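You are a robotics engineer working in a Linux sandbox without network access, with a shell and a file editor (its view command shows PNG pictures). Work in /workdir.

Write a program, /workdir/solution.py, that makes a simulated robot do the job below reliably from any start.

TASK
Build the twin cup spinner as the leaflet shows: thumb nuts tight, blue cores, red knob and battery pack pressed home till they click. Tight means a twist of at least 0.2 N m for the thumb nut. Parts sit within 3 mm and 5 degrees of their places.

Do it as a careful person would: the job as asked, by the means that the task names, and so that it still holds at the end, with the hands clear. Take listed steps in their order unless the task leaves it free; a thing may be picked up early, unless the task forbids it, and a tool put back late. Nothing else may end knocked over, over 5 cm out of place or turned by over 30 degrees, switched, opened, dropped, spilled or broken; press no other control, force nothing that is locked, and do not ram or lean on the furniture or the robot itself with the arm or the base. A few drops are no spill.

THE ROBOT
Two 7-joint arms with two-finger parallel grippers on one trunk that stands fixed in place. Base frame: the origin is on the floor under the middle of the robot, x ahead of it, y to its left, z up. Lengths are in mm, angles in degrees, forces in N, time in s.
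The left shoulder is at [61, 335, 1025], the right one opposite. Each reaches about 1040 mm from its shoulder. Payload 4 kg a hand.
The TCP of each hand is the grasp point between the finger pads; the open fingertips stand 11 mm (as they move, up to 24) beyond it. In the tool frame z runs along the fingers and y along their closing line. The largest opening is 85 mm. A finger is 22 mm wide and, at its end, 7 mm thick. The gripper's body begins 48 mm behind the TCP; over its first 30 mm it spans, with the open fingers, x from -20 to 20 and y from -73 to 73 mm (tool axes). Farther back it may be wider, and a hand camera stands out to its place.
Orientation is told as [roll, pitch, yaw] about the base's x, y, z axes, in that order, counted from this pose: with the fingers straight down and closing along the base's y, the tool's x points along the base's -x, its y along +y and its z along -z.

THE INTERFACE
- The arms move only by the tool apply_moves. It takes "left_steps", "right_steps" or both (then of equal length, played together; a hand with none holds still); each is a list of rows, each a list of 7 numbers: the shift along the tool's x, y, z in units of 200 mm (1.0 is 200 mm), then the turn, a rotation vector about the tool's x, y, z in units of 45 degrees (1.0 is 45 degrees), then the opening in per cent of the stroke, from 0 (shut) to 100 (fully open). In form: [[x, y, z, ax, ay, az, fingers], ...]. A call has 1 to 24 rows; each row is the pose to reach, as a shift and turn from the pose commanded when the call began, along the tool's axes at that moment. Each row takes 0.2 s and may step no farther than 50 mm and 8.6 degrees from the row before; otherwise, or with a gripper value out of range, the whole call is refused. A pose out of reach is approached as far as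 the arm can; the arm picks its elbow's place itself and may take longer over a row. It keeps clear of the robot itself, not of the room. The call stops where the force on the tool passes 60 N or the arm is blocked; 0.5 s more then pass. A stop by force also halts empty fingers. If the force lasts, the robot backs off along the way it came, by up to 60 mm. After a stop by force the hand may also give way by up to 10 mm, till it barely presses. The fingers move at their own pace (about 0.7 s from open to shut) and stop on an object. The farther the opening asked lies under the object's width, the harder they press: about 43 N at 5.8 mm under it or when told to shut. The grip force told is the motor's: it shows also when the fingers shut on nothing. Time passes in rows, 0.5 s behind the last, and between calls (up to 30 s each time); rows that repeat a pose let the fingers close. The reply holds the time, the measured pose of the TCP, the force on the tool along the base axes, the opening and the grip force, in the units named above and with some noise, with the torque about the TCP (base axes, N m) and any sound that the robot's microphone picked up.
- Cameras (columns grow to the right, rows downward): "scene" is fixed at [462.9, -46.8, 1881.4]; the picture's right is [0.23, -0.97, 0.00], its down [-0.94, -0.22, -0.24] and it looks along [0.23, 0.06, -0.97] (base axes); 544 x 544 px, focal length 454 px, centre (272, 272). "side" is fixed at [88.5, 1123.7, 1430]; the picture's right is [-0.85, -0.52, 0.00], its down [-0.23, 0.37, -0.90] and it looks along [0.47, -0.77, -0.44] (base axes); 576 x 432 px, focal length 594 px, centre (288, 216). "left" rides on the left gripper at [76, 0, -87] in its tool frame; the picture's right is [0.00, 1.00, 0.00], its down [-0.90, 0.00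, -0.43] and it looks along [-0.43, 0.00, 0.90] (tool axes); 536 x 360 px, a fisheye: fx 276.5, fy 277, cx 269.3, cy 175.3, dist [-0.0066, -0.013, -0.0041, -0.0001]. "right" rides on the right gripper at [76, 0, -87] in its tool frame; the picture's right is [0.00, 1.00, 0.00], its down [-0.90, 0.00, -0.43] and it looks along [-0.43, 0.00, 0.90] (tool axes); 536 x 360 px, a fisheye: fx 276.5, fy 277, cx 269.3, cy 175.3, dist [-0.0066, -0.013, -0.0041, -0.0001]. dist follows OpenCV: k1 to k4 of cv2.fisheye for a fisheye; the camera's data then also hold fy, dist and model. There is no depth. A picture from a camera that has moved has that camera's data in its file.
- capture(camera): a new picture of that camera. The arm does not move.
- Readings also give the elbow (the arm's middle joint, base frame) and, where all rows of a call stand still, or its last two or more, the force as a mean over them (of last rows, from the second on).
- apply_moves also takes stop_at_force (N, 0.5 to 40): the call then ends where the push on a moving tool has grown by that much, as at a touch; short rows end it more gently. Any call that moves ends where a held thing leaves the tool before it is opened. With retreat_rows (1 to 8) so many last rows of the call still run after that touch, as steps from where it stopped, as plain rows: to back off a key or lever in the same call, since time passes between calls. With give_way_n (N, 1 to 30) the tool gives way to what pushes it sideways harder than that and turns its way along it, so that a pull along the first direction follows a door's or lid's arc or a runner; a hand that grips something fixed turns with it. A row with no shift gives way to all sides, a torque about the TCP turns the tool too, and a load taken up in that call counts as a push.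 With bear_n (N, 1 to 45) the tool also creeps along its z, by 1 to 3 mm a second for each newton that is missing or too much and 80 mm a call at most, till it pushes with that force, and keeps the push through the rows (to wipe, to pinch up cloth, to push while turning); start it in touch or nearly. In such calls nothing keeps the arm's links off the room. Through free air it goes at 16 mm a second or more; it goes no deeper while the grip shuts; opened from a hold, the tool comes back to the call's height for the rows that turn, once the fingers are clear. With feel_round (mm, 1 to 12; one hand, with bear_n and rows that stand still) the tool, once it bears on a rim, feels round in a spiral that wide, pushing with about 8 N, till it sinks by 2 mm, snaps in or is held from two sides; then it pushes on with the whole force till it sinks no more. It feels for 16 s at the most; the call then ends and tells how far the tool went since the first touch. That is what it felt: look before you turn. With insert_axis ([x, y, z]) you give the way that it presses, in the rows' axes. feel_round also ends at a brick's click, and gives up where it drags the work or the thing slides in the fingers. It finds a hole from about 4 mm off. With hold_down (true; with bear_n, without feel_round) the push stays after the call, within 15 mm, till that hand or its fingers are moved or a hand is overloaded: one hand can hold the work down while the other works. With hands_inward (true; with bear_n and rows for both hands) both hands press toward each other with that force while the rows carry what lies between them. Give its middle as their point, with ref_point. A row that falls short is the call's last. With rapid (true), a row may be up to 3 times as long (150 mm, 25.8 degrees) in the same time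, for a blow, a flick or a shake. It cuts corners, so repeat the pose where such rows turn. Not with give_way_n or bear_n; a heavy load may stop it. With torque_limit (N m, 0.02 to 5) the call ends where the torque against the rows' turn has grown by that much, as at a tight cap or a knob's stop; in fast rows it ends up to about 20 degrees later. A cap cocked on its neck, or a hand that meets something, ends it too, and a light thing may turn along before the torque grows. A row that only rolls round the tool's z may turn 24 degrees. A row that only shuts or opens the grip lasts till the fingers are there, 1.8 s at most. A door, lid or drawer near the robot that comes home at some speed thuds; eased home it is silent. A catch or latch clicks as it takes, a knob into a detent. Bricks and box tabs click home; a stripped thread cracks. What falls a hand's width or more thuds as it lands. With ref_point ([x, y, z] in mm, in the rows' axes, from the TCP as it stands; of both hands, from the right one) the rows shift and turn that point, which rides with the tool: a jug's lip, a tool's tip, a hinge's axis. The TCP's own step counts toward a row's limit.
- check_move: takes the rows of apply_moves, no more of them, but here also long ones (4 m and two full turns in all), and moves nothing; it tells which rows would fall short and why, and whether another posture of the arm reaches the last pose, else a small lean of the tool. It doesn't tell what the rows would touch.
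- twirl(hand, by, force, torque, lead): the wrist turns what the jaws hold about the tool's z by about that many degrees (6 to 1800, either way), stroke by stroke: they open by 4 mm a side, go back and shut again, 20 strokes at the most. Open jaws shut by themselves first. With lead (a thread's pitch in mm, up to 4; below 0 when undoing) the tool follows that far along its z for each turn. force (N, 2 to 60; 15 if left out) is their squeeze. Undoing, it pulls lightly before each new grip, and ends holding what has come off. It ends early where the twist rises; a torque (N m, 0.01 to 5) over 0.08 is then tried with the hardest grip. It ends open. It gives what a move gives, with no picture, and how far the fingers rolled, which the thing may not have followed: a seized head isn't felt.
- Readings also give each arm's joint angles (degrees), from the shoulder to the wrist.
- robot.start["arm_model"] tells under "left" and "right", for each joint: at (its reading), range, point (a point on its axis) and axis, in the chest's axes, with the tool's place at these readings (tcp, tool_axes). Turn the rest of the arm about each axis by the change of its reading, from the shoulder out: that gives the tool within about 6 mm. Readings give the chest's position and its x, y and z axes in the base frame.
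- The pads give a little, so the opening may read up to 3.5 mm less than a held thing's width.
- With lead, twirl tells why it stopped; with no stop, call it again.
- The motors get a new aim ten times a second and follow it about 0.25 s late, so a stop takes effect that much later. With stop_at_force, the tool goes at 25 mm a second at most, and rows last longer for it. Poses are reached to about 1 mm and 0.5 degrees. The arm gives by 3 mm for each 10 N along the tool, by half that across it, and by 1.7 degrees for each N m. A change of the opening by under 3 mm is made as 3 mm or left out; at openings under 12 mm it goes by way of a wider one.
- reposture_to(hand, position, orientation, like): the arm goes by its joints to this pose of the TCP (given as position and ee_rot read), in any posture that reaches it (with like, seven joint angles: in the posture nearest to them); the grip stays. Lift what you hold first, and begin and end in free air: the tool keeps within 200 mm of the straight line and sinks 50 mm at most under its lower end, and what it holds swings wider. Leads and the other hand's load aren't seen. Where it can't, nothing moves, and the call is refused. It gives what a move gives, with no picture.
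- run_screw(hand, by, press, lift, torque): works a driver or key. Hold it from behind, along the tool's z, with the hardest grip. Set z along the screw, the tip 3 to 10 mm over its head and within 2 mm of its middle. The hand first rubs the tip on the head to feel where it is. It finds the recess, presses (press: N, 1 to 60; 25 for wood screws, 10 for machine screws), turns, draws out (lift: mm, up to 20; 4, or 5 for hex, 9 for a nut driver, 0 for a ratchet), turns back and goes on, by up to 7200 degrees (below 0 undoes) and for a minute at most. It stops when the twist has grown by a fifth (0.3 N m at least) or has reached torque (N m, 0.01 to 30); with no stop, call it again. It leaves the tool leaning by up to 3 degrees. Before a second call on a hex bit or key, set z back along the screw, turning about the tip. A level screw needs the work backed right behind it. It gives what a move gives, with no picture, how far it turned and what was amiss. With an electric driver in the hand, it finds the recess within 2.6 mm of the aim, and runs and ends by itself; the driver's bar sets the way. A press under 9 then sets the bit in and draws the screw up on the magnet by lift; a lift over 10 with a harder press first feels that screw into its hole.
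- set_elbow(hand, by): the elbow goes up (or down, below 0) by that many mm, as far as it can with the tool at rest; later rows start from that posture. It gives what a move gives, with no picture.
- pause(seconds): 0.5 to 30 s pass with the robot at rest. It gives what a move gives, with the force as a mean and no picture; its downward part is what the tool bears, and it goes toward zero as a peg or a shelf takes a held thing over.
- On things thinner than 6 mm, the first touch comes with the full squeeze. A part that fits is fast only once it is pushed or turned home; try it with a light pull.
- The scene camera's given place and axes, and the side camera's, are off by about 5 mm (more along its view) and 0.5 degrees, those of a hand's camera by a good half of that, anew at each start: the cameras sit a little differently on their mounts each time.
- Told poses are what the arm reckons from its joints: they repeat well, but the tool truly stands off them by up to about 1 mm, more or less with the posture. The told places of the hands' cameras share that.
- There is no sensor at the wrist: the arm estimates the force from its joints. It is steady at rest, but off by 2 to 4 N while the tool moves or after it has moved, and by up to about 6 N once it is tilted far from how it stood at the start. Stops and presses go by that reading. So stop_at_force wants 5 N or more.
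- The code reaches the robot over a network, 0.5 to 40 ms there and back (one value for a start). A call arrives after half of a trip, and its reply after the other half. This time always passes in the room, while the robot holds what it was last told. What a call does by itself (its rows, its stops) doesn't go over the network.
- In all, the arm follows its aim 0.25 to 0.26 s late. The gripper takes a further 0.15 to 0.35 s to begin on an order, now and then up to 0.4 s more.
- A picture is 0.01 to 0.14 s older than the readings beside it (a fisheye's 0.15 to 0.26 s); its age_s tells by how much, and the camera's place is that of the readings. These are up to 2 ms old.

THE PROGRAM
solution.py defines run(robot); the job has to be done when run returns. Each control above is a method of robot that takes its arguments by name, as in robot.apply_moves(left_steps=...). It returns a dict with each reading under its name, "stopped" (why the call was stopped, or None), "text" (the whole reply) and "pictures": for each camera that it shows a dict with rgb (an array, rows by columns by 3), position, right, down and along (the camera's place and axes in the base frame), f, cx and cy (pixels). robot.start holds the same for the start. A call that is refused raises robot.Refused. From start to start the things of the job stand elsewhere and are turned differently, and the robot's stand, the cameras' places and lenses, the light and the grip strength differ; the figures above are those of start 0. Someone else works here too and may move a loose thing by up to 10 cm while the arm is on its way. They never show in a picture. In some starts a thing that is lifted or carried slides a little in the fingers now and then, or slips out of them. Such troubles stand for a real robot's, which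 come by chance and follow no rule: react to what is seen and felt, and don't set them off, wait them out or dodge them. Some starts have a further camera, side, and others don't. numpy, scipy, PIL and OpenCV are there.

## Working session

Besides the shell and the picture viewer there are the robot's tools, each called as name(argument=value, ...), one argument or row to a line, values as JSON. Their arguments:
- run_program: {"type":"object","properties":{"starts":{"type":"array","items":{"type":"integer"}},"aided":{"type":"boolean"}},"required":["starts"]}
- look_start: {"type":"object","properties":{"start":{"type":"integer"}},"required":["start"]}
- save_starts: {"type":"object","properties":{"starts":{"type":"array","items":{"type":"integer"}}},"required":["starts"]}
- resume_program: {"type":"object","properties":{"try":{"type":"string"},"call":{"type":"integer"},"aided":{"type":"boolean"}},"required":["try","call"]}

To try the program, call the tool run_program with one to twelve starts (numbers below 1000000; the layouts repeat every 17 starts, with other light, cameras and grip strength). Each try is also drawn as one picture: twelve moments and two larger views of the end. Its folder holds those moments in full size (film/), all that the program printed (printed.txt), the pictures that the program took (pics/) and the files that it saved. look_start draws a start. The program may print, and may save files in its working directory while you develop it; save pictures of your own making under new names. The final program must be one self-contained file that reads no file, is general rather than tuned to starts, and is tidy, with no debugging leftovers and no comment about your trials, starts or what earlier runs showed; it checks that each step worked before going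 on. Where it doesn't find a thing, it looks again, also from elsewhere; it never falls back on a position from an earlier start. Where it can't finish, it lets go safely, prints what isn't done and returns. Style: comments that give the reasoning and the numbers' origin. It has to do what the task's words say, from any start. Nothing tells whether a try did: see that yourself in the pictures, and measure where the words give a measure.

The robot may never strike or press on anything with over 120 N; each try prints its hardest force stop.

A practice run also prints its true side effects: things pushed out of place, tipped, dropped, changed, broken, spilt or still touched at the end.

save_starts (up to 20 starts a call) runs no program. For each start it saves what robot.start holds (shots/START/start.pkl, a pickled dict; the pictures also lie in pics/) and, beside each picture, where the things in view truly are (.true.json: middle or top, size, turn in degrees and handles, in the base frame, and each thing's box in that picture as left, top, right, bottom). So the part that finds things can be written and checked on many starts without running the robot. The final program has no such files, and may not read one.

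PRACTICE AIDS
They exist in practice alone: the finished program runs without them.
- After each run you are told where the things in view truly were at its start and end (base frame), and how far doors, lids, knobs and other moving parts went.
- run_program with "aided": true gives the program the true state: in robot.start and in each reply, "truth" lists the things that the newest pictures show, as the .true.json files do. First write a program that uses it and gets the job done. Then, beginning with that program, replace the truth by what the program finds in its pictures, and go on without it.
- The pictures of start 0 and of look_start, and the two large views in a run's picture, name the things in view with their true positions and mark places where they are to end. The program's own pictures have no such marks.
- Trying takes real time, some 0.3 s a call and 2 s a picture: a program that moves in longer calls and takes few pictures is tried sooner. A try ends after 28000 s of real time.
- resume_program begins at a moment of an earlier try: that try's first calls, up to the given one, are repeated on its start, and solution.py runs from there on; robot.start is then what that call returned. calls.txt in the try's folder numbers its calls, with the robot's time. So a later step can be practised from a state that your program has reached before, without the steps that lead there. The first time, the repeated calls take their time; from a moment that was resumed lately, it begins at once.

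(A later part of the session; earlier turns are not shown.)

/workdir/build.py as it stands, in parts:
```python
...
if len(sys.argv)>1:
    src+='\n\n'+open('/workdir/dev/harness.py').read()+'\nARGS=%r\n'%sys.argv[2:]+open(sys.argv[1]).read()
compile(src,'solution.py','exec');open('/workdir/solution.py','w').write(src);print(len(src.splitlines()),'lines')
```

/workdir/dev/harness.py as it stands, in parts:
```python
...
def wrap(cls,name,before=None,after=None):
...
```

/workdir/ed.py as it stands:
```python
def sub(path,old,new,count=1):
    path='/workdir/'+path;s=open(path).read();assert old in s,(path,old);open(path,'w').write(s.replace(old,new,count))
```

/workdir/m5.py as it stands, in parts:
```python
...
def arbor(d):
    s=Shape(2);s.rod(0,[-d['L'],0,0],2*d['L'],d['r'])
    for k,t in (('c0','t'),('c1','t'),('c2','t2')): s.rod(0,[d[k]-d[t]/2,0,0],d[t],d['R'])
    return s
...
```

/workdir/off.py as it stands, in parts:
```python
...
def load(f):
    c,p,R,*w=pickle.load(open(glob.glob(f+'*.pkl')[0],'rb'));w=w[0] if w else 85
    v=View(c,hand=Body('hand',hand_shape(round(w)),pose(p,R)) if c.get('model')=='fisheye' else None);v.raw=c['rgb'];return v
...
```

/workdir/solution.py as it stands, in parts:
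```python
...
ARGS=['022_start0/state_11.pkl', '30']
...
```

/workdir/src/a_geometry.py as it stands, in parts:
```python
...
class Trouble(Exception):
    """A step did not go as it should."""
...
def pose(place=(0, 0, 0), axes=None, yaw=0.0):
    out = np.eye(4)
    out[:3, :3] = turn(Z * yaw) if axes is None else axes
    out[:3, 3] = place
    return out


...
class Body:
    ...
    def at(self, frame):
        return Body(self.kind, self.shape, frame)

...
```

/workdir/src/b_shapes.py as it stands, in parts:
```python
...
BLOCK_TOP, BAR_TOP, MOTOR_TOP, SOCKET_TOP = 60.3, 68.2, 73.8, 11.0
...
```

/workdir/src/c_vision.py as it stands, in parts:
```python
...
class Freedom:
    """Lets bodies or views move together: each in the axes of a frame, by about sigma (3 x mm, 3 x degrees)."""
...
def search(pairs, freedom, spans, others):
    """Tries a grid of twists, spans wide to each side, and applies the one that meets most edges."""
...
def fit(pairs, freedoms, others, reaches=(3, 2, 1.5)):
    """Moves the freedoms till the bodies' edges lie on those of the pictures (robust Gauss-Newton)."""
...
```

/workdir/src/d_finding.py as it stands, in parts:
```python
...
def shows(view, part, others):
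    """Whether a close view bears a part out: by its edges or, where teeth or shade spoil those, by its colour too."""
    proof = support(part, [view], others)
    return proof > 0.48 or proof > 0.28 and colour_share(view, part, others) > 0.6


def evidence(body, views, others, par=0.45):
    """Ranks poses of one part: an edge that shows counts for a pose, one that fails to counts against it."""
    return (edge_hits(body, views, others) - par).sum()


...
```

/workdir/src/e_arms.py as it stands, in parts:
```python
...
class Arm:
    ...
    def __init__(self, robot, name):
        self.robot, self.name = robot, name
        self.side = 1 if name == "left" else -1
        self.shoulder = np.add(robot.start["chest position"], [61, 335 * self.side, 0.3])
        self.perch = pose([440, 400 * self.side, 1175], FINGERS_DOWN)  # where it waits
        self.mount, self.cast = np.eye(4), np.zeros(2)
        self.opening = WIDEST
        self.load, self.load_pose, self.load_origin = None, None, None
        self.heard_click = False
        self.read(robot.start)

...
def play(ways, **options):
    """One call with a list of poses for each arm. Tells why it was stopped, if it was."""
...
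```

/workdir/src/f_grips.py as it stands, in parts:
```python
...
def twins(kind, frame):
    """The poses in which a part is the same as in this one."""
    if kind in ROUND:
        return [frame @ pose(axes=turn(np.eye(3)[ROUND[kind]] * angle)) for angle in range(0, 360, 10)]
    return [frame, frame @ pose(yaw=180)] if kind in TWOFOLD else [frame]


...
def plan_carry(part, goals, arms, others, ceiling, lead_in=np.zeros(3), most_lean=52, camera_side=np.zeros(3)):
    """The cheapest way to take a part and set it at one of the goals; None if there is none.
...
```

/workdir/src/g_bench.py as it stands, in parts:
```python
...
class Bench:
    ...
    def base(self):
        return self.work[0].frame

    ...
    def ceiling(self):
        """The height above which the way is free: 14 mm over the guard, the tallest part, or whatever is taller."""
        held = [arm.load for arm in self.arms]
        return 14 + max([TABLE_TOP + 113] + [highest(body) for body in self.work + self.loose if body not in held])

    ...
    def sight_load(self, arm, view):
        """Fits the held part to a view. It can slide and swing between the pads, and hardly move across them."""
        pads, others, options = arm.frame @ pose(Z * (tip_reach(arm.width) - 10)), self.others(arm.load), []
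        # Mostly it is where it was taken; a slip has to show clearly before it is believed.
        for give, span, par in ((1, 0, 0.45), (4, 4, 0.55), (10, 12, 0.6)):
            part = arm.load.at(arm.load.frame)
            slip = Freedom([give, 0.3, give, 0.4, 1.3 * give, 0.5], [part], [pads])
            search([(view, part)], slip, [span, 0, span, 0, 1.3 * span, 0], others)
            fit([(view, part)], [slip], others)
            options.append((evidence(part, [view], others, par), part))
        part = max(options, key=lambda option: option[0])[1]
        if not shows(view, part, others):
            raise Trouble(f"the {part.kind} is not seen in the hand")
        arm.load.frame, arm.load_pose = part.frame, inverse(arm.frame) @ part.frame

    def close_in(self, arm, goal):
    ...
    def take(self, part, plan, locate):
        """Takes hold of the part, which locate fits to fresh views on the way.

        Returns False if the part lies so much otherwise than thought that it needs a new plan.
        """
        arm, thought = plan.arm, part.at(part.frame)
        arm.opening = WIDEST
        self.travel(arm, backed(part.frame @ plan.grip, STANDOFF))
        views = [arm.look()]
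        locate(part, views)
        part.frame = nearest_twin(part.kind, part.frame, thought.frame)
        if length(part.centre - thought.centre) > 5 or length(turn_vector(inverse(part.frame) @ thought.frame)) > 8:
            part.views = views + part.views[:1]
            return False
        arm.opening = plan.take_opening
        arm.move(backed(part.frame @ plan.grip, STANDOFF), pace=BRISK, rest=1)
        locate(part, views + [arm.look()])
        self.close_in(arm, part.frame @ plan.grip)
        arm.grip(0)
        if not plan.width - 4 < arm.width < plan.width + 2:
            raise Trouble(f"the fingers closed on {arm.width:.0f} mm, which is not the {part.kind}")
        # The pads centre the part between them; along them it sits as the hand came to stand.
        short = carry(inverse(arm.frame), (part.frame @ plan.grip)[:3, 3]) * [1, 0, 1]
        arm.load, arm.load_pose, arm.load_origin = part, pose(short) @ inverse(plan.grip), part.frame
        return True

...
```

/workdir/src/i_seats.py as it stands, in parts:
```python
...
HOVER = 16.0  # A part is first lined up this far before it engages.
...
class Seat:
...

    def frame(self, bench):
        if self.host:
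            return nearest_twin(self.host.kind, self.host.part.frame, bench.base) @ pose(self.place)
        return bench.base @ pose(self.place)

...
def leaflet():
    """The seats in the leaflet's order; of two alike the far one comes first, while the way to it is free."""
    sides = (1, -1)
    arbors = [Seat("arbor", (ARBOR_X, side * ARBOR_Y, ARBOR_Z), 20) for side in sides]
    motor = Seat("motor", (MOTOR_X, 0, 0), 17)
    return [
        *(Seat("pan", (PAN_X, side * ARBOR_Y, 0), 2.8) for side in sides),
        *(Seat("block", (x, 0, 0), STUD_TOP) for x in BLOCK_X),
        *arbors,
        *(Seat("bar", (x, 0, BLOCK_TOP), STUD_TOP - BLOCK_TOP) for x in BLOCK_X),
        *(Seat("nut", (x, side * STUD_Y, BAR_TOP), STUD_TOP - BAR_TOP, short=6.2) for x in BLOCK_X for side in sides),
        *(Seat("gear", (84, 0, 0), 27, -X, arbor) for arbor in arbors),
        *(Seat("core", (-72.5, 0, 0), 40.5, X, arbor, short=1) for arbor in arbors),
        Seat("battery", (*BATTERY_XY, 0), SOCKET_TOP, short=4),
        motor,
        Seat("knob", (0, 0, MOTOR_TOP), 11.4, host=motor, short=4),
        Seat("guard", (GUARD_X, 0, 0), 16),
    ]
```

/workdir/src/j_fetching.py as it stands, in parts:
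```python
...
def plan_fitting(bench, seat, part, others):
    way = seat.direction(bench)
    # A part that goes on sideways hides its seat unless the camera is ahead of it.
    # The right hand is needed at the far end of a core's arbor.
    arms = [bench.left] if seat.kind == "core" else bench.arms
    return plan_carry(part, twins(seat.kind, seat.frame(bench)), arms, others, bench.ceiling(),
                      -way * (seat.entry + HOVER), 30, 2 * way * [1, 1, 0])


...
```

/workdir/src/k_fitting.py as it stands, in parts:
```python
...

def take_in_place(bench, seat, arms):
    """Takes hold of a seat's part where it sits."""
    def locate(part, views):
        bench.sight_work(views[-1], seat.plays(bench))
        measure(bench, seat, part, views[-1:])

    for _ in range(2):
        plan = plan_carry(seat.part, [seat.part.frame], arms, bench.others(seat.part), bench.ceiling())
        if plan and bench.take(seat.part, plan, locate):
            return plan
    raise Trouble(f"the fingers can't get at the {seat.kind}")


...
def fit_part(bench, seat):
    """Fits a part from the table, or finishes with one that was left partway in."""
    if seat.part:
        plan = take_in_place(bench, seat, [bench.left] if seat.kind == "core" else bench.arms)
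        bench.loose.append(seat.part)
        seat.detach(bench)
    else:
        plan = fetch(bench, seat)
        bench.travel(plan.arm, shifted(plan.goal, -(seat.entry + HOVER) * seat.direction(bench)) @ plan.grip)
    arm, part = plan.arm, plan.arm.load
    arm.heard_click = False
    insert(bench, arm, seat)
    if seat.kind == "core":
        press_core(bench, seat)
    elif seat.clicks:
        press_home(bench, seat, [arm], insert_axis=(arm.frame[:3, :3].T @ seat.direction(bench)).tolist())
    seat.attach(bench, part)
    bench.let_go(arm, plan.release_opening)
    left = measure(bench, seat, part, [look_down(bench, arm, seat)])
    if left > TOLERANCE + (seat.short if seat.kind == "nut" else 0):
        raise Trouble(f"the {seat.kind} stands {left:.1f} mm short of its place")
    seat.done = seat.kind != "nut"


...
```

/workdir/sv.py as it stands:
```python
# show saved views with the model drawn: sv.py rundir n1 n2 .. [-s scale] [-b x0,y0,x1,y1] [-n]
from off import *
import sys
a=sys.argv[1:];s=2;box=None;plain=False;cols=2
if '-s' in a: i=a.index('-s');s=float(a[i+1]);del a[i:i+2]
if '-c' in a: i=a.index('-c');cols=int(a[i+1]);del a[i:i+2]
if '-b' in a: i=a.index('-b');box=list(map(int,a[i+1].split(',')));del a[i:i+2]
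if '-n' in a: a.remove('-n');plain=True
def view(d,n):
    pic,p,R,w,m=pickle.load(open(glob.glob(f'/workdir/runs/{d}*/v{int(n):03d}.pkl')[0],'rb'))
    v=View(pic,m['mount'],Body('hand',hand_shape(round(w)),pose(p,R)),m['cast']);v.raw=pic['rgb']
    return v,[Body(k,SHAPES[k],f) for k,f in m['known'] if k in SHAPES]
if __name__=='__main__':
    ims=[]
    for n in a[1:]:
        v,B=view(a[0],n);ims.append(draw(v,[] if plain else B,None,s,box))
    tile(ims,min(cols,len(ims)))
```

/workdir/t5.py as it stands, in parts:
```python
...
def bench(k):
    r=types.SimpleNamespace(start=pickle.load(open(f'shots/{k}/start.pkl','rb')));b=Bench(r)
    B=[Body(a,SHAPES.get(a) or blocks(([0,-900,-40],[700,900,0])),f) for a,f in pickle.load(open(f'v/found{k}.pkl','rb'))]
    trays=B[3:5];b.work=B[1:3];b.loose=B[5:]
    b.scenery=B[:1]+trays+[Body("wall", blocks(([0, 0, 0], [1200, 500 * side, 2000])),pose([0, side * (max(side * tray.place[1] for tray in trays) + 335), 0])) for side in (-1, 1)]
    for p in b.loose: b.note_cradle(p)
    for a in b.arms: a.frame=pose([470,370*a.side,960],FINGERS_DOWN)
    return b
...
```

View /workdir/v/a.png

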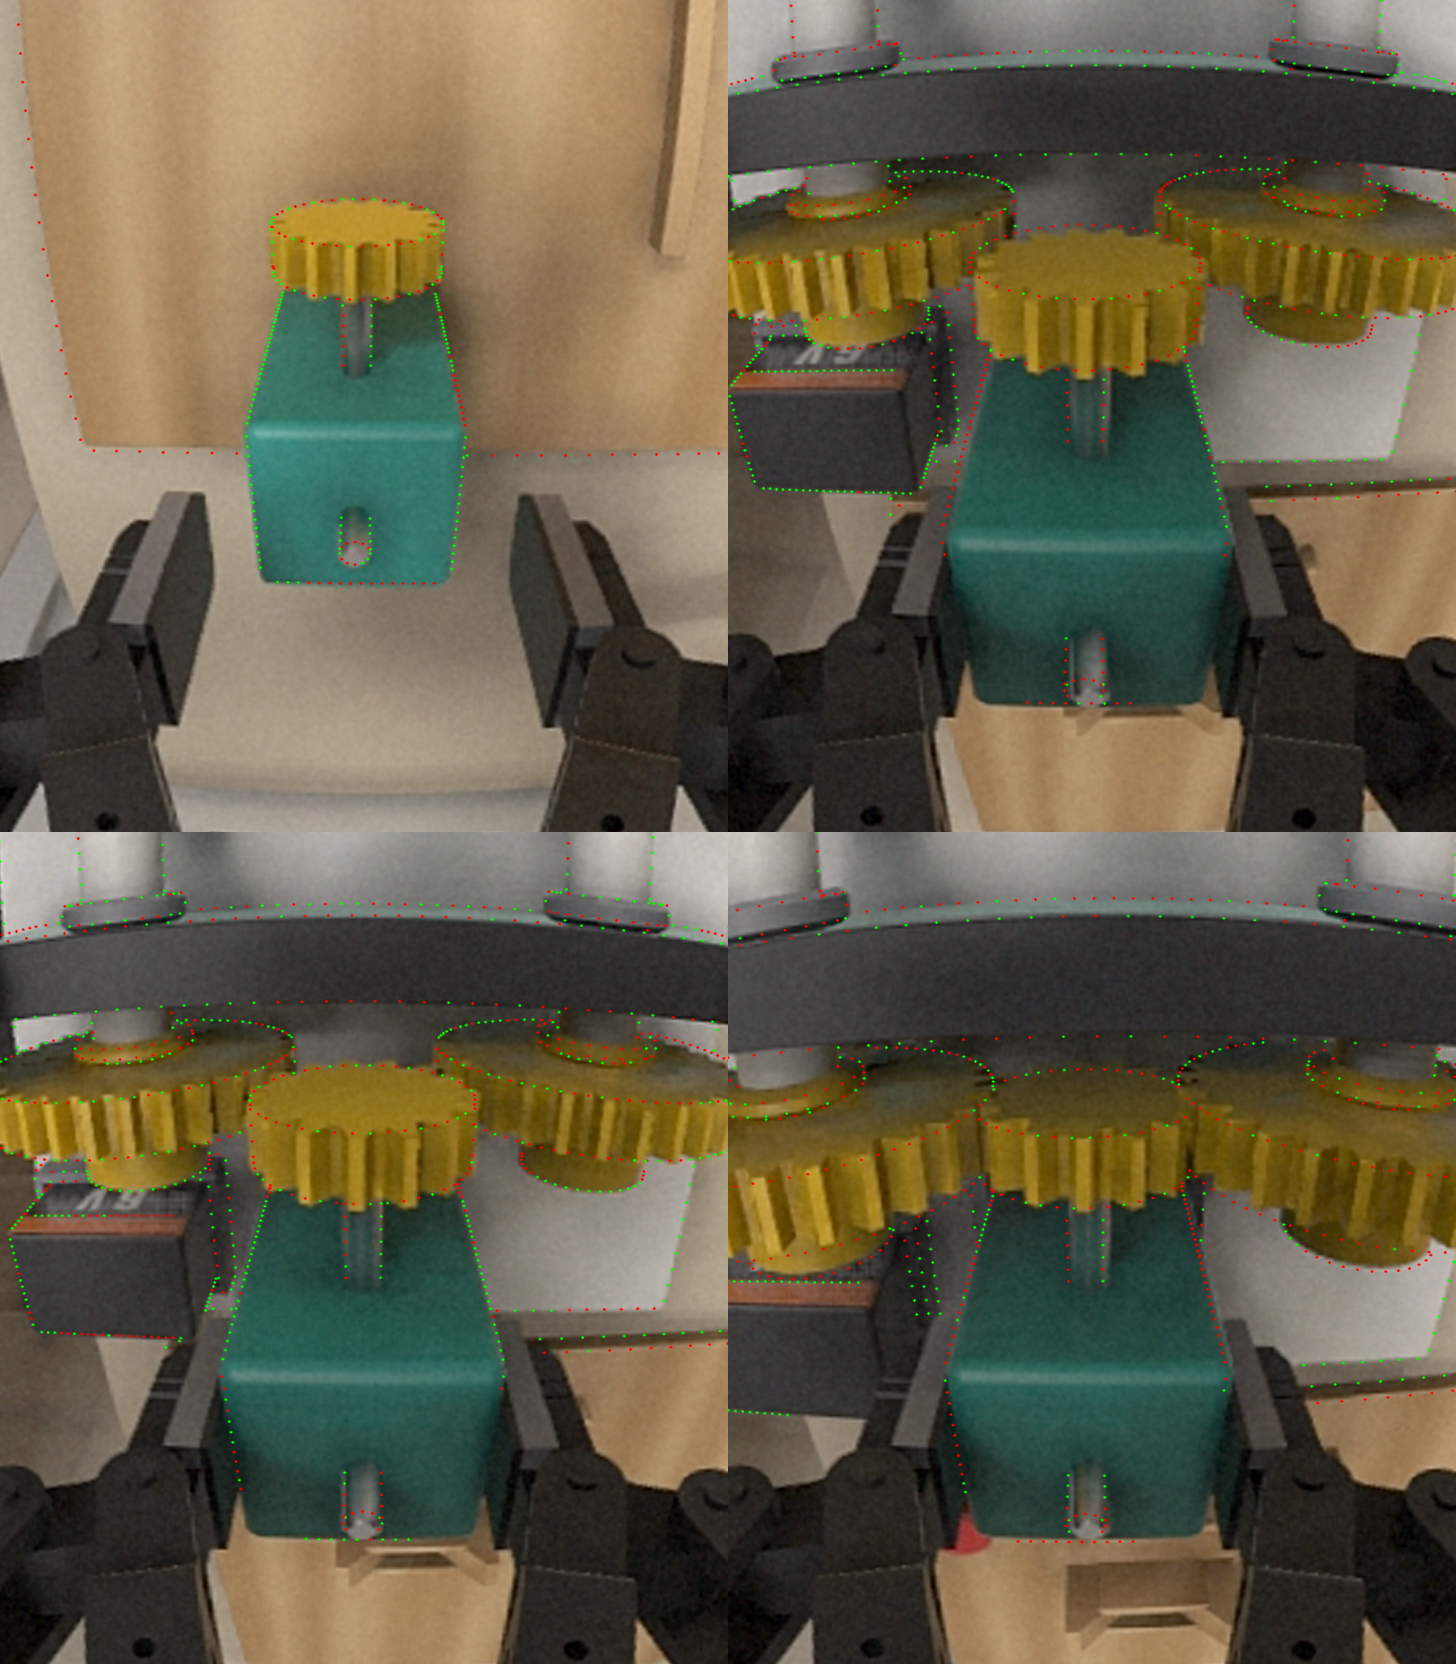

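```bash
cd /workdir && for r in 027 028; do sed -n '/--- seat 12/,/--- seat 14/p' runs/${r}_start0/log.txt | grep -E "measure|sight|seat|TROU|^load" | cut -c1-140; done; cat > /tmp/e1.py <<'EOF'
from ed import sub
sub('src/g_bench.py','''        for give, span, par in ((1, 0, 0.45), (4, 4, 0.55), (10, 12, 0.6)):
            part = arm.load.at(arm.load.frame)
            slip = Freedom([give, 0.3, give, 0.4, 1.3 * give, 0.5], [part], [pads])
            search([(view, part)], slip, [span, 0, span, 0, 1.3 * span, 0], others)
            fit([(view, part)], [slip], others)
            options.append((evidence(part, [view], others, par), part))
        part = max(options, key=lambda option: option[0])[1]
        if not shows(view, part, others):
            raise Trouble(f"the {part.kind} is not seen in the hand")
        arm.load.frame, arm.load_pose = part.frame, inverse(arm.frame) @ part.frame
''','''        for give, swing, span, par in ((1, 0.6, 0, 0.45), (4, 4, 4, 0.55), (10, 13, 12, 0.6)):
            part = arm.load.at(arm.frame @ arm.taken_pose)
            slip = Freedom([give, 0.3, give, 0.4, swing, 0.5], [part], [pads])
            search([(view, part)], slip, [span, 0, span, 0, 1.3 * span, 0], others)
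            fit([(view, part)], [slip], others)
            options.append((evidence(part, [view], others, par), span, part))
        _, slipped, part = max(options, key=lambda option: option[0])
        if not shows(view, part, others):
            raise Trouble(f"the {part.kind} is not seen in the hand")
        arm.load.frame, arm.load_pose = part.frame, inverse(arm.frame) @ part.frame
        if slipped:
            arm.taken_pose = arm.load_pose
''')
sub('src/g_bench.py','''        arm.load, arm.load_pose, arm.load_origin = part, pose(short) @ inverse(plan.grip), part.frame
''','''        arm.load, arm.load_origin = part, part.frame
        arm.load_pose = arm.taken_pose = pose(short) @ inverse(plan.grip)
''')
sub('src/e_arms.py','''        self.load, self.load_pose, self.load_origin = None, None, None
''','''        self.load = self.load_origin = None  # the held part, and where it lay
        self.load_pose = self.taken_pose = None  # its pose in the tool as last seen, and as taken
''')
sub('src/j_fetching.py','''    # A part that goes on sideways hides its seat unless the camera is ahead of it.
    # The right hand is needed at the far end of a core's arbor.
    arms = [bench.left] if seat.kind == "core" else bench.arms
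    return plan_carry(part, twins(seat.kind, seat.frame(bench)), arms, others, bench.ceiling(),
                      -way * (seat.entry + HOVER), 30, 2 * way * [1, 1, 0])
''','''    # A part that goes on sideways hides its seat unless the camera is ahead of it; the motor's pinion hides its foot.
    camera_side = bench.base[:3, 0] if seat.kind == "motor" else way * [1, 1, 0]
    return plan_carry(part, twins(seat.kind, seat.frame(bench)), seat.arms(bench), others, bench.ceiling(),
                      -way * (seat.entry + HOVER), 30, 2 * camera_side)
''')
sub('src/i_seats.py','''    def frame(self, bench):''','''    def arms(self, bench):
        """The arms that may fit the part. The right hand is needed at the far end of a core's arbor."""
        return [bench.left] if self.kind == "core" else bench.arms

    def frame(self, bench):''')
sub('src/k_fitting.py','take_in_place(bench, seat, [bench.left] if seat.kind == "core" else bench.arms)','take_in_place(bench, seat)')
sub('src/k_fitting.py','def take_in_place(bench, seat, arms):','def take_in_place(bench, seat):')
sub('src/k_fitting.py','[seat.part.frame], arms, bench','[seat.part.frame], seat.arms(bench), bench')
sub('src/i_seats.py','(84, 0, 0), 27, -X','(85.6, 0, 0), 25.5, -X')
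sub('src/i_seats.py','(-72.5, 0, 0), 40.5, X','(-72, 0, 0), 41, X')
sub('src/i_seats.py','SOCKET_TOP, short=4','SOCKET_TOP, short=5')
sub('src/i_seats.py','(0, 0, MOTOR_TOP), 11.4, host=motor, short=4','(0, 0, MOTOR_TOP + 2.2), 9.2, host=motor, short=1.2')
open('dev/harness.py','a').write('''
def _harder(pre,r,t,b,s,hands,**how):
    if 'harder' in ARGS:
        play({h:[h.frame]*8 for h in hands},bear_n=42,**how);play({h:[h.frame]*8 for h in hands},bear_n=3,**how)
wrap(None,'press_home',None,_harder)
''')
EOF
PYTHONPATH=. python3 /tmp/e1.py; python3 build.py dev/job.py 022_start0/state_11.pkl 30 harder
```

```text
--- seat 12 gear
load gear moved (tool axes) [-0.19  0.09  0.34] [-0.02 -0.17  0.15] 0.52/135 0.1s
sight gear left 44.05 [-0.    0.04 -2.21] [ 0.   -0.11  0.08] host [-0.29 -0.18 -0.01] [-0.    0.04 -0.31]
load gear moved (tool axes) [-0.18  0.03 -0.1 ] [-0.01  0.38  0.11] 0.49/123 0.1s
sight gear left 34.86 [ 0.   -0.48  0.41] [ 0.    0.21 -0.05] host [-0.4  -0.14  0.  ] [ 0.    0.05 -0.33]
load gear moved (tool axes) [ 0.37  0.08 -0.01] [-0.02  0.32  0.16] 0.50/112 0.1s
sight gear left 26.76 [ 0.   -0.4   0.47] [ 0.    0.31 -0.4 ] host [-1.43  0.    0.09] [ 0.   -0.05 -0.17]
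load gear moved (tool axes) [-0.4   0.09  0.19] [-0.02 -0.48  0.05] 0.51/134 0.1s
sight gear left 42.88 [-0.   -0.22 -0.74] [-0.   -0.21 -0.07] host [-1.51  0.02  0.13] [ 0.   -0.14 -0.04]
load gear moved (tool axes) [-0.21  0.11  0.13] [-0.02  0.1   0.05] 0.48/125 0.1s
sight gear left 36.21 [-0.    0.29 -0.28] [ 0.   -0.05 -0.24] host [-1.34 -0.01  0.13] [-0.   -0.13 -0.08]
load gear moved (tool axes) [-0.06  0.06 -0.06] [-0.01  0.16  0.07] 0.42/72 0.1s
measure gear left 1.71 [-0.    0.07  0.05] [ 0.    0.02 -0.2 ] 0.41/73
sight gear left 1.71 [-0.    0.07  0.05] [ 0.    0.02 -0.2 ] host [-0.76 -0.09  0.11] [-0.   -0.21  0.07]
measure gear left 1.85 [ 0.   -0.04 -0.24] [-0.   -0.15  0.2 ] 0.74/126
--- seat 13 gear
load gear moved (tool axes) [-0.69  0.12  0.05] [-0.02 -0.45  0.07] 0.51/135 0.1s
sight gear left 42.76 [-0.    1.35 -0.02] [-0.   -0.48  0.23] host [ 0.56 -0.15 -0.02] [ 0.    0.04 -0.23]
load gear moved (tool axes) [-0.03  0.09 -0.09] [-0.01  0.52  0.02] 0.51/123 0.1s
sight gear left 35.80 [ 0.    0.79 -0.78] [ 0.    0.12 -0.25] host [ 0.73 -0.24 -0.04] [-0.    0.02 -0.19]
load gear moved (tool axes) [-1.42  0.15  1.46] [-0.03 -3.13  0.05] 0.47/69 0.2s
measure gear left 1.02 [ 0.    0.07 -0.03] [ 0.    0.04 -0.06] 0.44/66
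sight gear left 1.02 [ 0.    0.07 -0.03] [ 0.    0.04 -0.06] host [-1.04 -0.19 -0.03] [-0.   -0.01 -0.09]
measure gear left 1.05 [ 0.    0.07 -0.09] [ 0.   -0.16 -0.1 ] 0.72/118
--- seat 14 core
--- seat 12 gear
load gear moved (tool axes) [ 0.33  0.14 -0.13] [-0.03  0.44  0.17] 0.53/133 0.1s
sight gear left 44.18 [-0.    0.1  -1.47] [-0.    0.22  0.44] host [-1.12 -0.19 -0.05] [-0.    0.07 -0.23]
load gear moved (tool axes) [-0.34  0.19  0.36] [-0.03 -0.24  0.05] 0.51/127 0.1s
sight gear left 34.79 [-0.    0.63  0.62] [ 0.   -0.02 -0.24] host [-0.44 -0.21 -0.05] [ 0.    0.09 -0.31]
load gear moved (tool axes) [0.14 0.01 0.06] [-0.01  0.15  0.05] 0.45/72 0.1s
measure gear left 1.77 [-0.   -0.02  0.07] [-0.    0.08 -0.04] 0.42/73
sight gear left 1.77 [-0.   -0.02  0.07] [-0.    0.08 -0.04] host [-0.89 -0.27 -0.07] [-0.    0.02 -0.12]
measure gear left 1.72 [ 0.   -0.02 -0.1 ] [-0.   -0.24  0.41] 0.77/128
--- seat 13 gear
load gear moved (tool axes) [-0.2   0.13  0.12] [-0.02 -0.07  0.05] 0.52/135 0.1s
sight gear left 42.52 [-0.    1.01 -0.55] [ 0.   -0.28  0.04] host [ 0.43 -0.26 -0.07] [-0.    0.06 -0.26]
load gear moved (tool axes) [ 0.35  0.2  -0.43] [-0.04  0.01  0.23] 0.55/126 0.1s
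sight gear left 35.53 [-0.    0.49  1.14] [ 0.    0.22 -0.11] host [ 0.66 -0.31 -0.07] [ 0.    0.05 -0.25]
load gear moved (tool axes) [-0.04 -0.03 -0.23] [ 0.01 -0.43 -0.06] 0.48/70 0.1s
measure gear left 1.78 [-0.    0.25  0.07] [-0.   -0.01 -0.28] 0.47/70
sight gear left 1.78 [-0.    0.25  0.07] [-0.   -0.01 -0.28] host [-1.01 -0.17 -0.  ] [-0.    0.03 -0.24]
measure gear left 1.74 [-0.    0.22 -0.09] [ 0.   -0.26 -0.23] 0.72/131
--- seat 14 core
2227 lines
```

resume_program(
  try="022_start0",
  call=431,
)

```text
start 0: the program ran to its end; ended at 1066 s after 54 calls; force stops 0; side effects: tt gear0 is still touched; picture: runs/029_start0/film.png
truly, at the start (base frame, mm): spinner base middle [718.0, 40.0, 790.0], turned -89.0 degrees; pink drip pan middle [645.0, 444.0, 757.0], turned -92.0 degrees; bearing block middle [752.0, -177.0, 778.0], turned -90.0 degrees; clamp bar middle [752.0, -277.0, 762.0], turned -90.0 degrees; white arbor middle [798.0, 374.0, 771.0], turned -111.0 degrees; yellow gear middle [617.0, -184.0, 796.0], turned 92.0 degrees; pink drip pan middle [641.0, 314.0, 757.0], turned -92.0 degrees; bearing block middle [752.0, -227.0, 778.0], turned -90.0 degrees; clamp bar middle [752.0, -324.0, 762.0], turned -90.0 degrees; white arbor middle [853.0, 372.0, 771.0], turned -111.0 degrees; yellow gear middle [617.0, -249.0, 796.0], turned 92.0 degrees; spinner motor middle [617.0, -361.0, 791.0], turned -90.0 degrees; gear guard middle [754.0, -382.0, 801.0], turned -90.0 degrees; blue cup core middle [725.0, 437.0, 792.0], turned 114.0 degrees; blue cup core middle [721.0, 317.0, 792.0], turned 112.0 degrees; thumb nut middle [581.0, 471.0, 755.0], turned -92.0 degrees
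truly, at the end (base frame, mm): spinner base middle [601.0, 30.0, 790.0], turned -91.0 degrees; pink drip pan middle [558.0, 135.0, 765.0], turned -91.0 degrees; bearing block middle [601.0, 64.0, 786.0], turned -91.0 degrees; clamp bar middle [601.0, 65.0, 820.0], turned -91.0 degrees; white arbor middle [556.0, 53.0, 808.0], turned -1.0 degrees; yellow gear middle [643.0, -85.0, 810.0], turned -29.0 degrees; pink drip pan middle [648.0, 132.0, 765.0], turned -91.0 degrees; bearing block middle [599.0, -16.0, 786.0], turned -91.0 degrees; clamp bar middle [600.0, -15.0, 820.0], turned -91.0 degrees; white arbor middle [646.0, 53.0, 808.0], turned -2.0 degrees; yellow gear middle [617.0, -249.0, 796.0], turned 84.0 degrees; spinner motor middle [617.0, -361.0, 791.0], turned -90.0 degrees; gear guard middle [781.0, -467.0, 793.0], turned -90.0 degrees; blue cup core middle [725.0, 437.0, 792.0], turned 178.0 degrees; blue cup core middle [721.0, 317.0, 792.0], turned 178.0 degrees; thumb nut middle [676.0, -17.0, 831.0], turned -155.0 degrees
Traceback (most recent call last):
  File "solution.py", line 2226, in run
    log('--- seat',n,s.kind);complete(b,s);save_state(b,f'{n}')
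                             ~~~~~~~~^^^^^
  File "solution.py", line 2121, in complete
    fit_part(bench, seat)
    ~~~~~~~~^^^^^^^^^^^^^
  File "solution.py", line 2055, in fit_part
    insert(bench, arm, seat)
    ~~~~~~^^^^^^^^^^^^^^^^^^
  File "solution.py", line 1982, in insert
    raise Trouble(f"the {seat.kind} is held up {left:.1f} mm short")
<run_path>.Trouble: the gear is held up 3.9 mm short
```

```bash
cd /workdir && sed -n '/--- seat 12/,$p' runs/029_start0/log.txt | sed "s/'ref_point': [^}]*//;s/'insert_axis': [^}]*//" | cut -c1-170 | head -90
```

```text
--- seat 12 gear
plan gear right cost -0.8 w 62.5 open 76/70 at [ 8.5  0.  -6. ] | lean 0 roll 90 far 571 | lean 0 roll 89 far 661 0.4s
plan gear right cost -0.9 w 62.5 open 76/70 at [ 8.5  0.  -6. ] | lean 0 roll 90 far 585 | lean 0 roll 89 far 661 0.3s
  #432 t987 13 l  438.6 398.0 1174.9 | -0.1 0.2 -179.7 F -0.5 0.9 -0.4 w 85.1 
  #433 t990 13 r  618.1 -179.9 877.4 | -0.2 -0.2 -89.6 F -0.7 0.0 0.1 w 85.1 
  view 1 right
review gear [ 618.62 -171.49  795.42] y-90.5 t0.0 moved [-0.67  0.89 -0.21] [ 0.    0.   -0.65] 0.62/140 0.2s
  #435 t992 4 r  618.1 -181.1 843.6 | 0.2 -0.1 -90.5 F -0.6 -0.8 0.7 w 76.4 
  view 2 right
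review gear [ 618.7  -171.55  795.51] y-90.6 t0.0 moved [0.06 0.07 0.08] [ 0.    0.   -0.16] 0.55/130 0.0s
  #437 t994 6 r {'stop_at_force': 10} 618.7 -180.0 807.7 | 0.0 0.3 -90.9 F -0.9 -0.3 -0.2 w 76.4 
  #438 t996 1 r  618.5 -179.7 808.2 | 0.0 0.3 -91.0 F -0.6 -0.2 0.0 w 61.9 
  #439 t997 4 r  618.8 -179.8 823.4 | 0.1 0.3 -91.0 F -0.7 -0.6 -0.6 w 61.9 
  #440 t999 4 r  619.1 -179.6 911.1 | 0.0 0.3 -91.0 F -0.9 0.6 -1.0 w 61.9 
  #441 t1000 4 r  643.3 -82.7 910.6 | 0.0 -0.1 -91.0 F -1.6 -1.2 -0.7 w 61.9 
  #442 t1002 8 r  643.4 -83.0 820.7 | 0.1 0.0 -90.6 F -1.1 -0.8 -1.1 w 61.9 
  view 3 right
work [602.19  30.45 757.1 ] y-91.1 t0.1 moved [-0.15  1.63  1.49] [ 0.07 -0.05 -0.15] 0.69/641 0.3s
load gear moved (tool axes) [-3.59 -0.03  2.91] [ 0.01  1.8  -0.  ] 0.46/123 0.1s
sight gear left 46.29 [ 0.   -0.68 -4.25] [0.   1.91 0.8 ] host [-0.98 -0.25 -0.04] [ 0.    0.03 -0.31]
  #444 t1004 3 r  644.9 -69.7 824.3 | -0.1 -1.6 -91.6 F -0.7 -0.4 -1.2 w 61.9 
  view 4 right
work [601.93  31.01 756.59] y-91.1 t0.1 moved [-0.55 -0.28 -0.51] [ 0.02 -0.05 -0.03] 0.69/680 0.4s
load gear moved (tool axes) [ 0.26  0.   -0.04] [0.   0.05 0.04] 0.45/117 0.1s
sight gear left 33.19 [ 0.    1.11 -0.38] [ 0.    0.44 -0.14] host [-0.47 -0.33 -0.04] [ 0.    0.03 -0.39]
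  #446 t1006 2 r  644.0 -65.4 825.0 | 0.1 -2.1 -91.6 F -0.3 -0.3 -1.5 w 61.9 
  #447 t1007 21 r {'stop_at_force': 8} 644.2 -64.7 824.5 | 0.1 -2.7 -91.3 F -0.9 -1.5 -1.5 w 61.9 stopped in row 6 (right hand): FORCE; 
  view 5 right
work [601.95  31.11 756.45] y-91.1 t0.1 moved [-0.11  0.02 -0.14] [-0.02  0.01 -0.  ] 0.69/694 0.4s
load gear moved (tool axes) [-0.05  0.01 -0.07] [0.   0.12 0.03] 0.46/113 0.2s
sight gear left 29.39 [-0.    0.03 -0.09] [ 0.   -0.52  0.11] host [-1.2  -0.16  0.05] [-0.   -0.   -0.37]
  #449 t1009 4 r {'stop_at_force': 12} 643.6 -79.8 824.7 | 0.0 -2.1 -91.3 F -0.8 -0.5 -0.3 w 61.9 
  #450 t1010 2 r  643.6 -76.6 824.4 | 0.0 -2.2 -91.3 F -0.6 -1.2 -1.3 w 61.9 
  view 6 right
work [601.99  30.56 756.64] y-91.1 t0.1 moved [0.55 0.05 0.19] [ 0.01 -0.03 -0.  ] 0.68/638 0.3s
load gear moved (tool axes) [-0.12 -0.06 -0.05] [ 0.01 -0.28 -0.11] 0.47/121 0.1s
sight gear left 40.88 [-0.   -0.24 -0.47] [ 0.   -0.25  0.26] host [-1.33 -0.23  0.05] [ 0.   -0.02 -0.41]
  #452 t1012 2 r  644.0 -69.3 824.8 | -0.1 -2.1 -91.8 F -1.0 0.4 -0.4 w 61.9 
  view 7 right
work [602.02  31.13 757.15] y-91.1 t0.1 moved [-0.56  0.01  0.52] [-0.    0.01  0.05] 0.69/681 0.2s
load gear moved (tool axes) [ 0.07 -0.05 -0.19] [0.01 0.35 0.07] 0.46/115 0.1s
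sight gear left 33.98 [ 0.   -0.17 -0.42] [ 0.    0.21 -0.37] host [-1.25 -0.22  0.08] [ 0.   -0.04 -0.43]
  #454 t1013 2 r  644.8 -64.8 824.9 | -0.1 -2.2 -91.3 F -0.6 -2.3 1.0 w 61.9 
  #455 t1015 21 r {'stop_at_force': 8} 644.4 -64.7 825.9 | -0.3 -2.5 -91.5 F -0.6 -2.0 0.0 w 61.9 stopped in row 6 (right hand): FORCE; 
  view 8 right
work [602.23  30.79 757.48] y-91.1 t0.1 moved [0.33 0.22 0.33] [-0.03 -0.02 -0.06] 0.71/694 0.3s
load gear moved (tool axes) [-0.11  0.06  0.02] [-0.01 -0.28 -0.01] 0.47/113 0.1s
sight gear left 29.34 [-0.   -0.22  0.24] [ 0.   -0.42 -0.04] host [-1.35 -0.15  0.14] [ 0.   -0.08 -0.41]
  #457 t1022 1 r {'bear_n': 9, 'feel_round': 3, } 643.1 -39.5 819.5 | 0.5 -1.5 -93.0 F -0.9 -1.8 0.1 w 61.9 stopped in row 1 (right hand): it sank and bears again, or is 
     >> ['the right tool went since the first touch: [-1.3, 25.0, -5.7]']
  view 9 right
work [602.23  30.4  755.51] y-91.0 t0.1 moved [ 0.39  0.01 -1.97] [-0.06  0.01  0.14] 0.66/744 0.5s
load gear moved (tool axes) [-0.27  0.02  0.21] [-0.    0.08  0.02] 0.48/66 0.1s
sight gear left 3.00 [ 0.   -1.7  -4.12] [ 0.    0.64 -1.42] host [-0.48 -0.17  0.14] [-0.   -0.   -0.65]
  #459 t1025 13 r {'stop_at_force': 8} 645.3 -39.8 820.2 | 0.5 -2.0 -92.0 F 0.1 -1.1 -0.8 w 61.9 stopped in row 5 (right hand): FORCE; 
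  view 10 right
work [602.15  30.37 755.6 ] y-90.9 t0.1 moved [ 0.03 -0.09  0.09] [0.02 0.02 0.08] 0.66/736 0.5s
load gear moved (tool axes) [-0.04  0.09  0.02] [-0.02  0.01 -0.05] 0.46/61 0.1s
sight gear left 3.54 [ 0.    0.17 -3.58] [-0.    0.14 -0.64] host [-0.59 -0.08  0.18] [-0.   -0.07 -0.47]
  #461 t1028 9 r {'stop_at_force': 12} 644.5 -80.5 820.9 | 0.5 -2.0 -92.0 F -1.5 -0.7 -1.5 w 61.9 
  #462 t1029 2 r  643.9 -78.0 823.3 | 0.5 -2.1 -91.4 F -1.5 -0.1 -1.3 w 61.9 
  view 11 right
work [602.13  30.78 756.16] y-91.1 t0.1 moved [-0.41 -0.02  0.56] [ 0.06 -0.03 -0.21] 0.69/627 0.4s
load gear moved (tool axes) [ 0.39 -0.09 -0.  ] [0.02 0.02 0.04] 0.47/122 0.2s
sight gear left 42.13 [ 0.   -0.74 -1.39] [ 0.    0.1  -0.09] host [-1.04  0.15  0.28] [ 0.   -0.16 -0.27]
  #464 t1030 2 r  645.2 -69.3 825.2 | 0.5 -2.1 -91.5 F -0.9 -0.9 -0.7 w 61.9 
  view 12 right
work [601.54  30.96 756.36] y-91.1 t0.1 moved [-0.17 -0.6   0.2 ] [-0.01 -0.03  0.04] 0.70/682 0.3s
load gear moved (tool axes) [ 0.02 -0.06 -0.31] [ 0.01  0.09 -0.03] 0.49/116 0.1s
sight gear left 33.62 [-0.    0.24  0.62] [-0.    0.2  -0.47] host [-1.05  0.21  0.3 ] [-0.   -0.25 -0.02]
  #466 t1032 2 r  644.9 -64.6 824.1 | 0.6 -2.7 -91.0 F -1.6 -1.4 0.9 w 61.9 
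  #467 t1034 21 r {'stop_at_force': 8} 645.3 -64.7 824.9 | 0.5 -2.2 -91.0 F -1.8 -1.8 -1.4 w 61.9 stopped in row 6 (right hand): FORCE; 
  view 13 right
work [602.17  30.9  756.89] y-91.1 t0.1 moved [0.04 0.63 0.52] [-0.02  0.03 -0.03] 0.69/699 0.3s
load gear moved (tool axes) [-0.15  0.06  0.62] [-0.01 -0.32  0.06] 0.47/113 0.2s
sight gear left 28.80 [ 0.   -0.18 -0.56] [-0.   -0.3   0.09] host [-0.73  0.24  0.28] [-0.   -0.16 -0.07]
  #469 t1042 1 r {'bear_n': 9, 'feel_round': 3, } 643.4 -39.7 819.6 | 1.0 -1.4 -92.7 F -1.3 -2.7 -1.3 w 61.9 stopped in row 1 (right hand): it sank and bears again, or is
     >> ['the right tool went since the first touch: [-2.0, 25.0, -4.2]']
  view 14 right
work [601.79  30.54 755.71] y-91.0 t0.1 moved [ 0.37 -0.38 -1.17] [-0.07  0.04  0.12] 0.67/741 0.5s
load gear moved (tool axes) [-0.02 -0.02 -0.44] [ 0.    0.17 -0.05] 0.48/64 0.1s
sight gear left 3.11 [ 0.   -1.59 -3.92] [-0.    0.6  -1.36] host [-0.52  0.1   0.21] [-0.   -0.04 -0.37]
  #471 t1044 13 r {'stop_at_force': 8} 643.3 -40.2 819.9 | 0.8 -2.3 -91.9 F -1.2 -1.5 -1.2 w 61.9 stopped in row 5 (right hand): FORCE; 
  view 15 right
work [602.31  30.6  755.49] y-91.0 t0.1 moved [-0.08  0.52 -0.22] [ 0.01  0.01 -0.02] 0.65/721 0.5s
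load gear moved (tool axes) [-0.05 -0.05  0.22] [ 0.01 -0.01 -0.04] 0.47/66 0.2s
sight gear left 3.48 [-0.   -1.82 -3.7 ] [-0.   -0.29 -0.22] host [-0.02  0.04  0.19] [-0.    0.04 -0.62]
  #473 t1047 9 r {'stop_at_force': 12} 642.4 -80.8 820.8 | 0.9 -2.4 -91.9 F -0.8 0.9 -0.5 w 61.9 
  #474 t1048 2 r  644.1 -78.8 823.3 | 0.7 -1.9 -91.4 F -1.2 0.4 0.5 w 61.9 
  view 16 right
```

```bash
cd /workdir && OMP_NUM_THREADS=1 python3 sv.py 029 2 4 -s 3.4 -b 160,50,380,290
```

```text
(no output)
```

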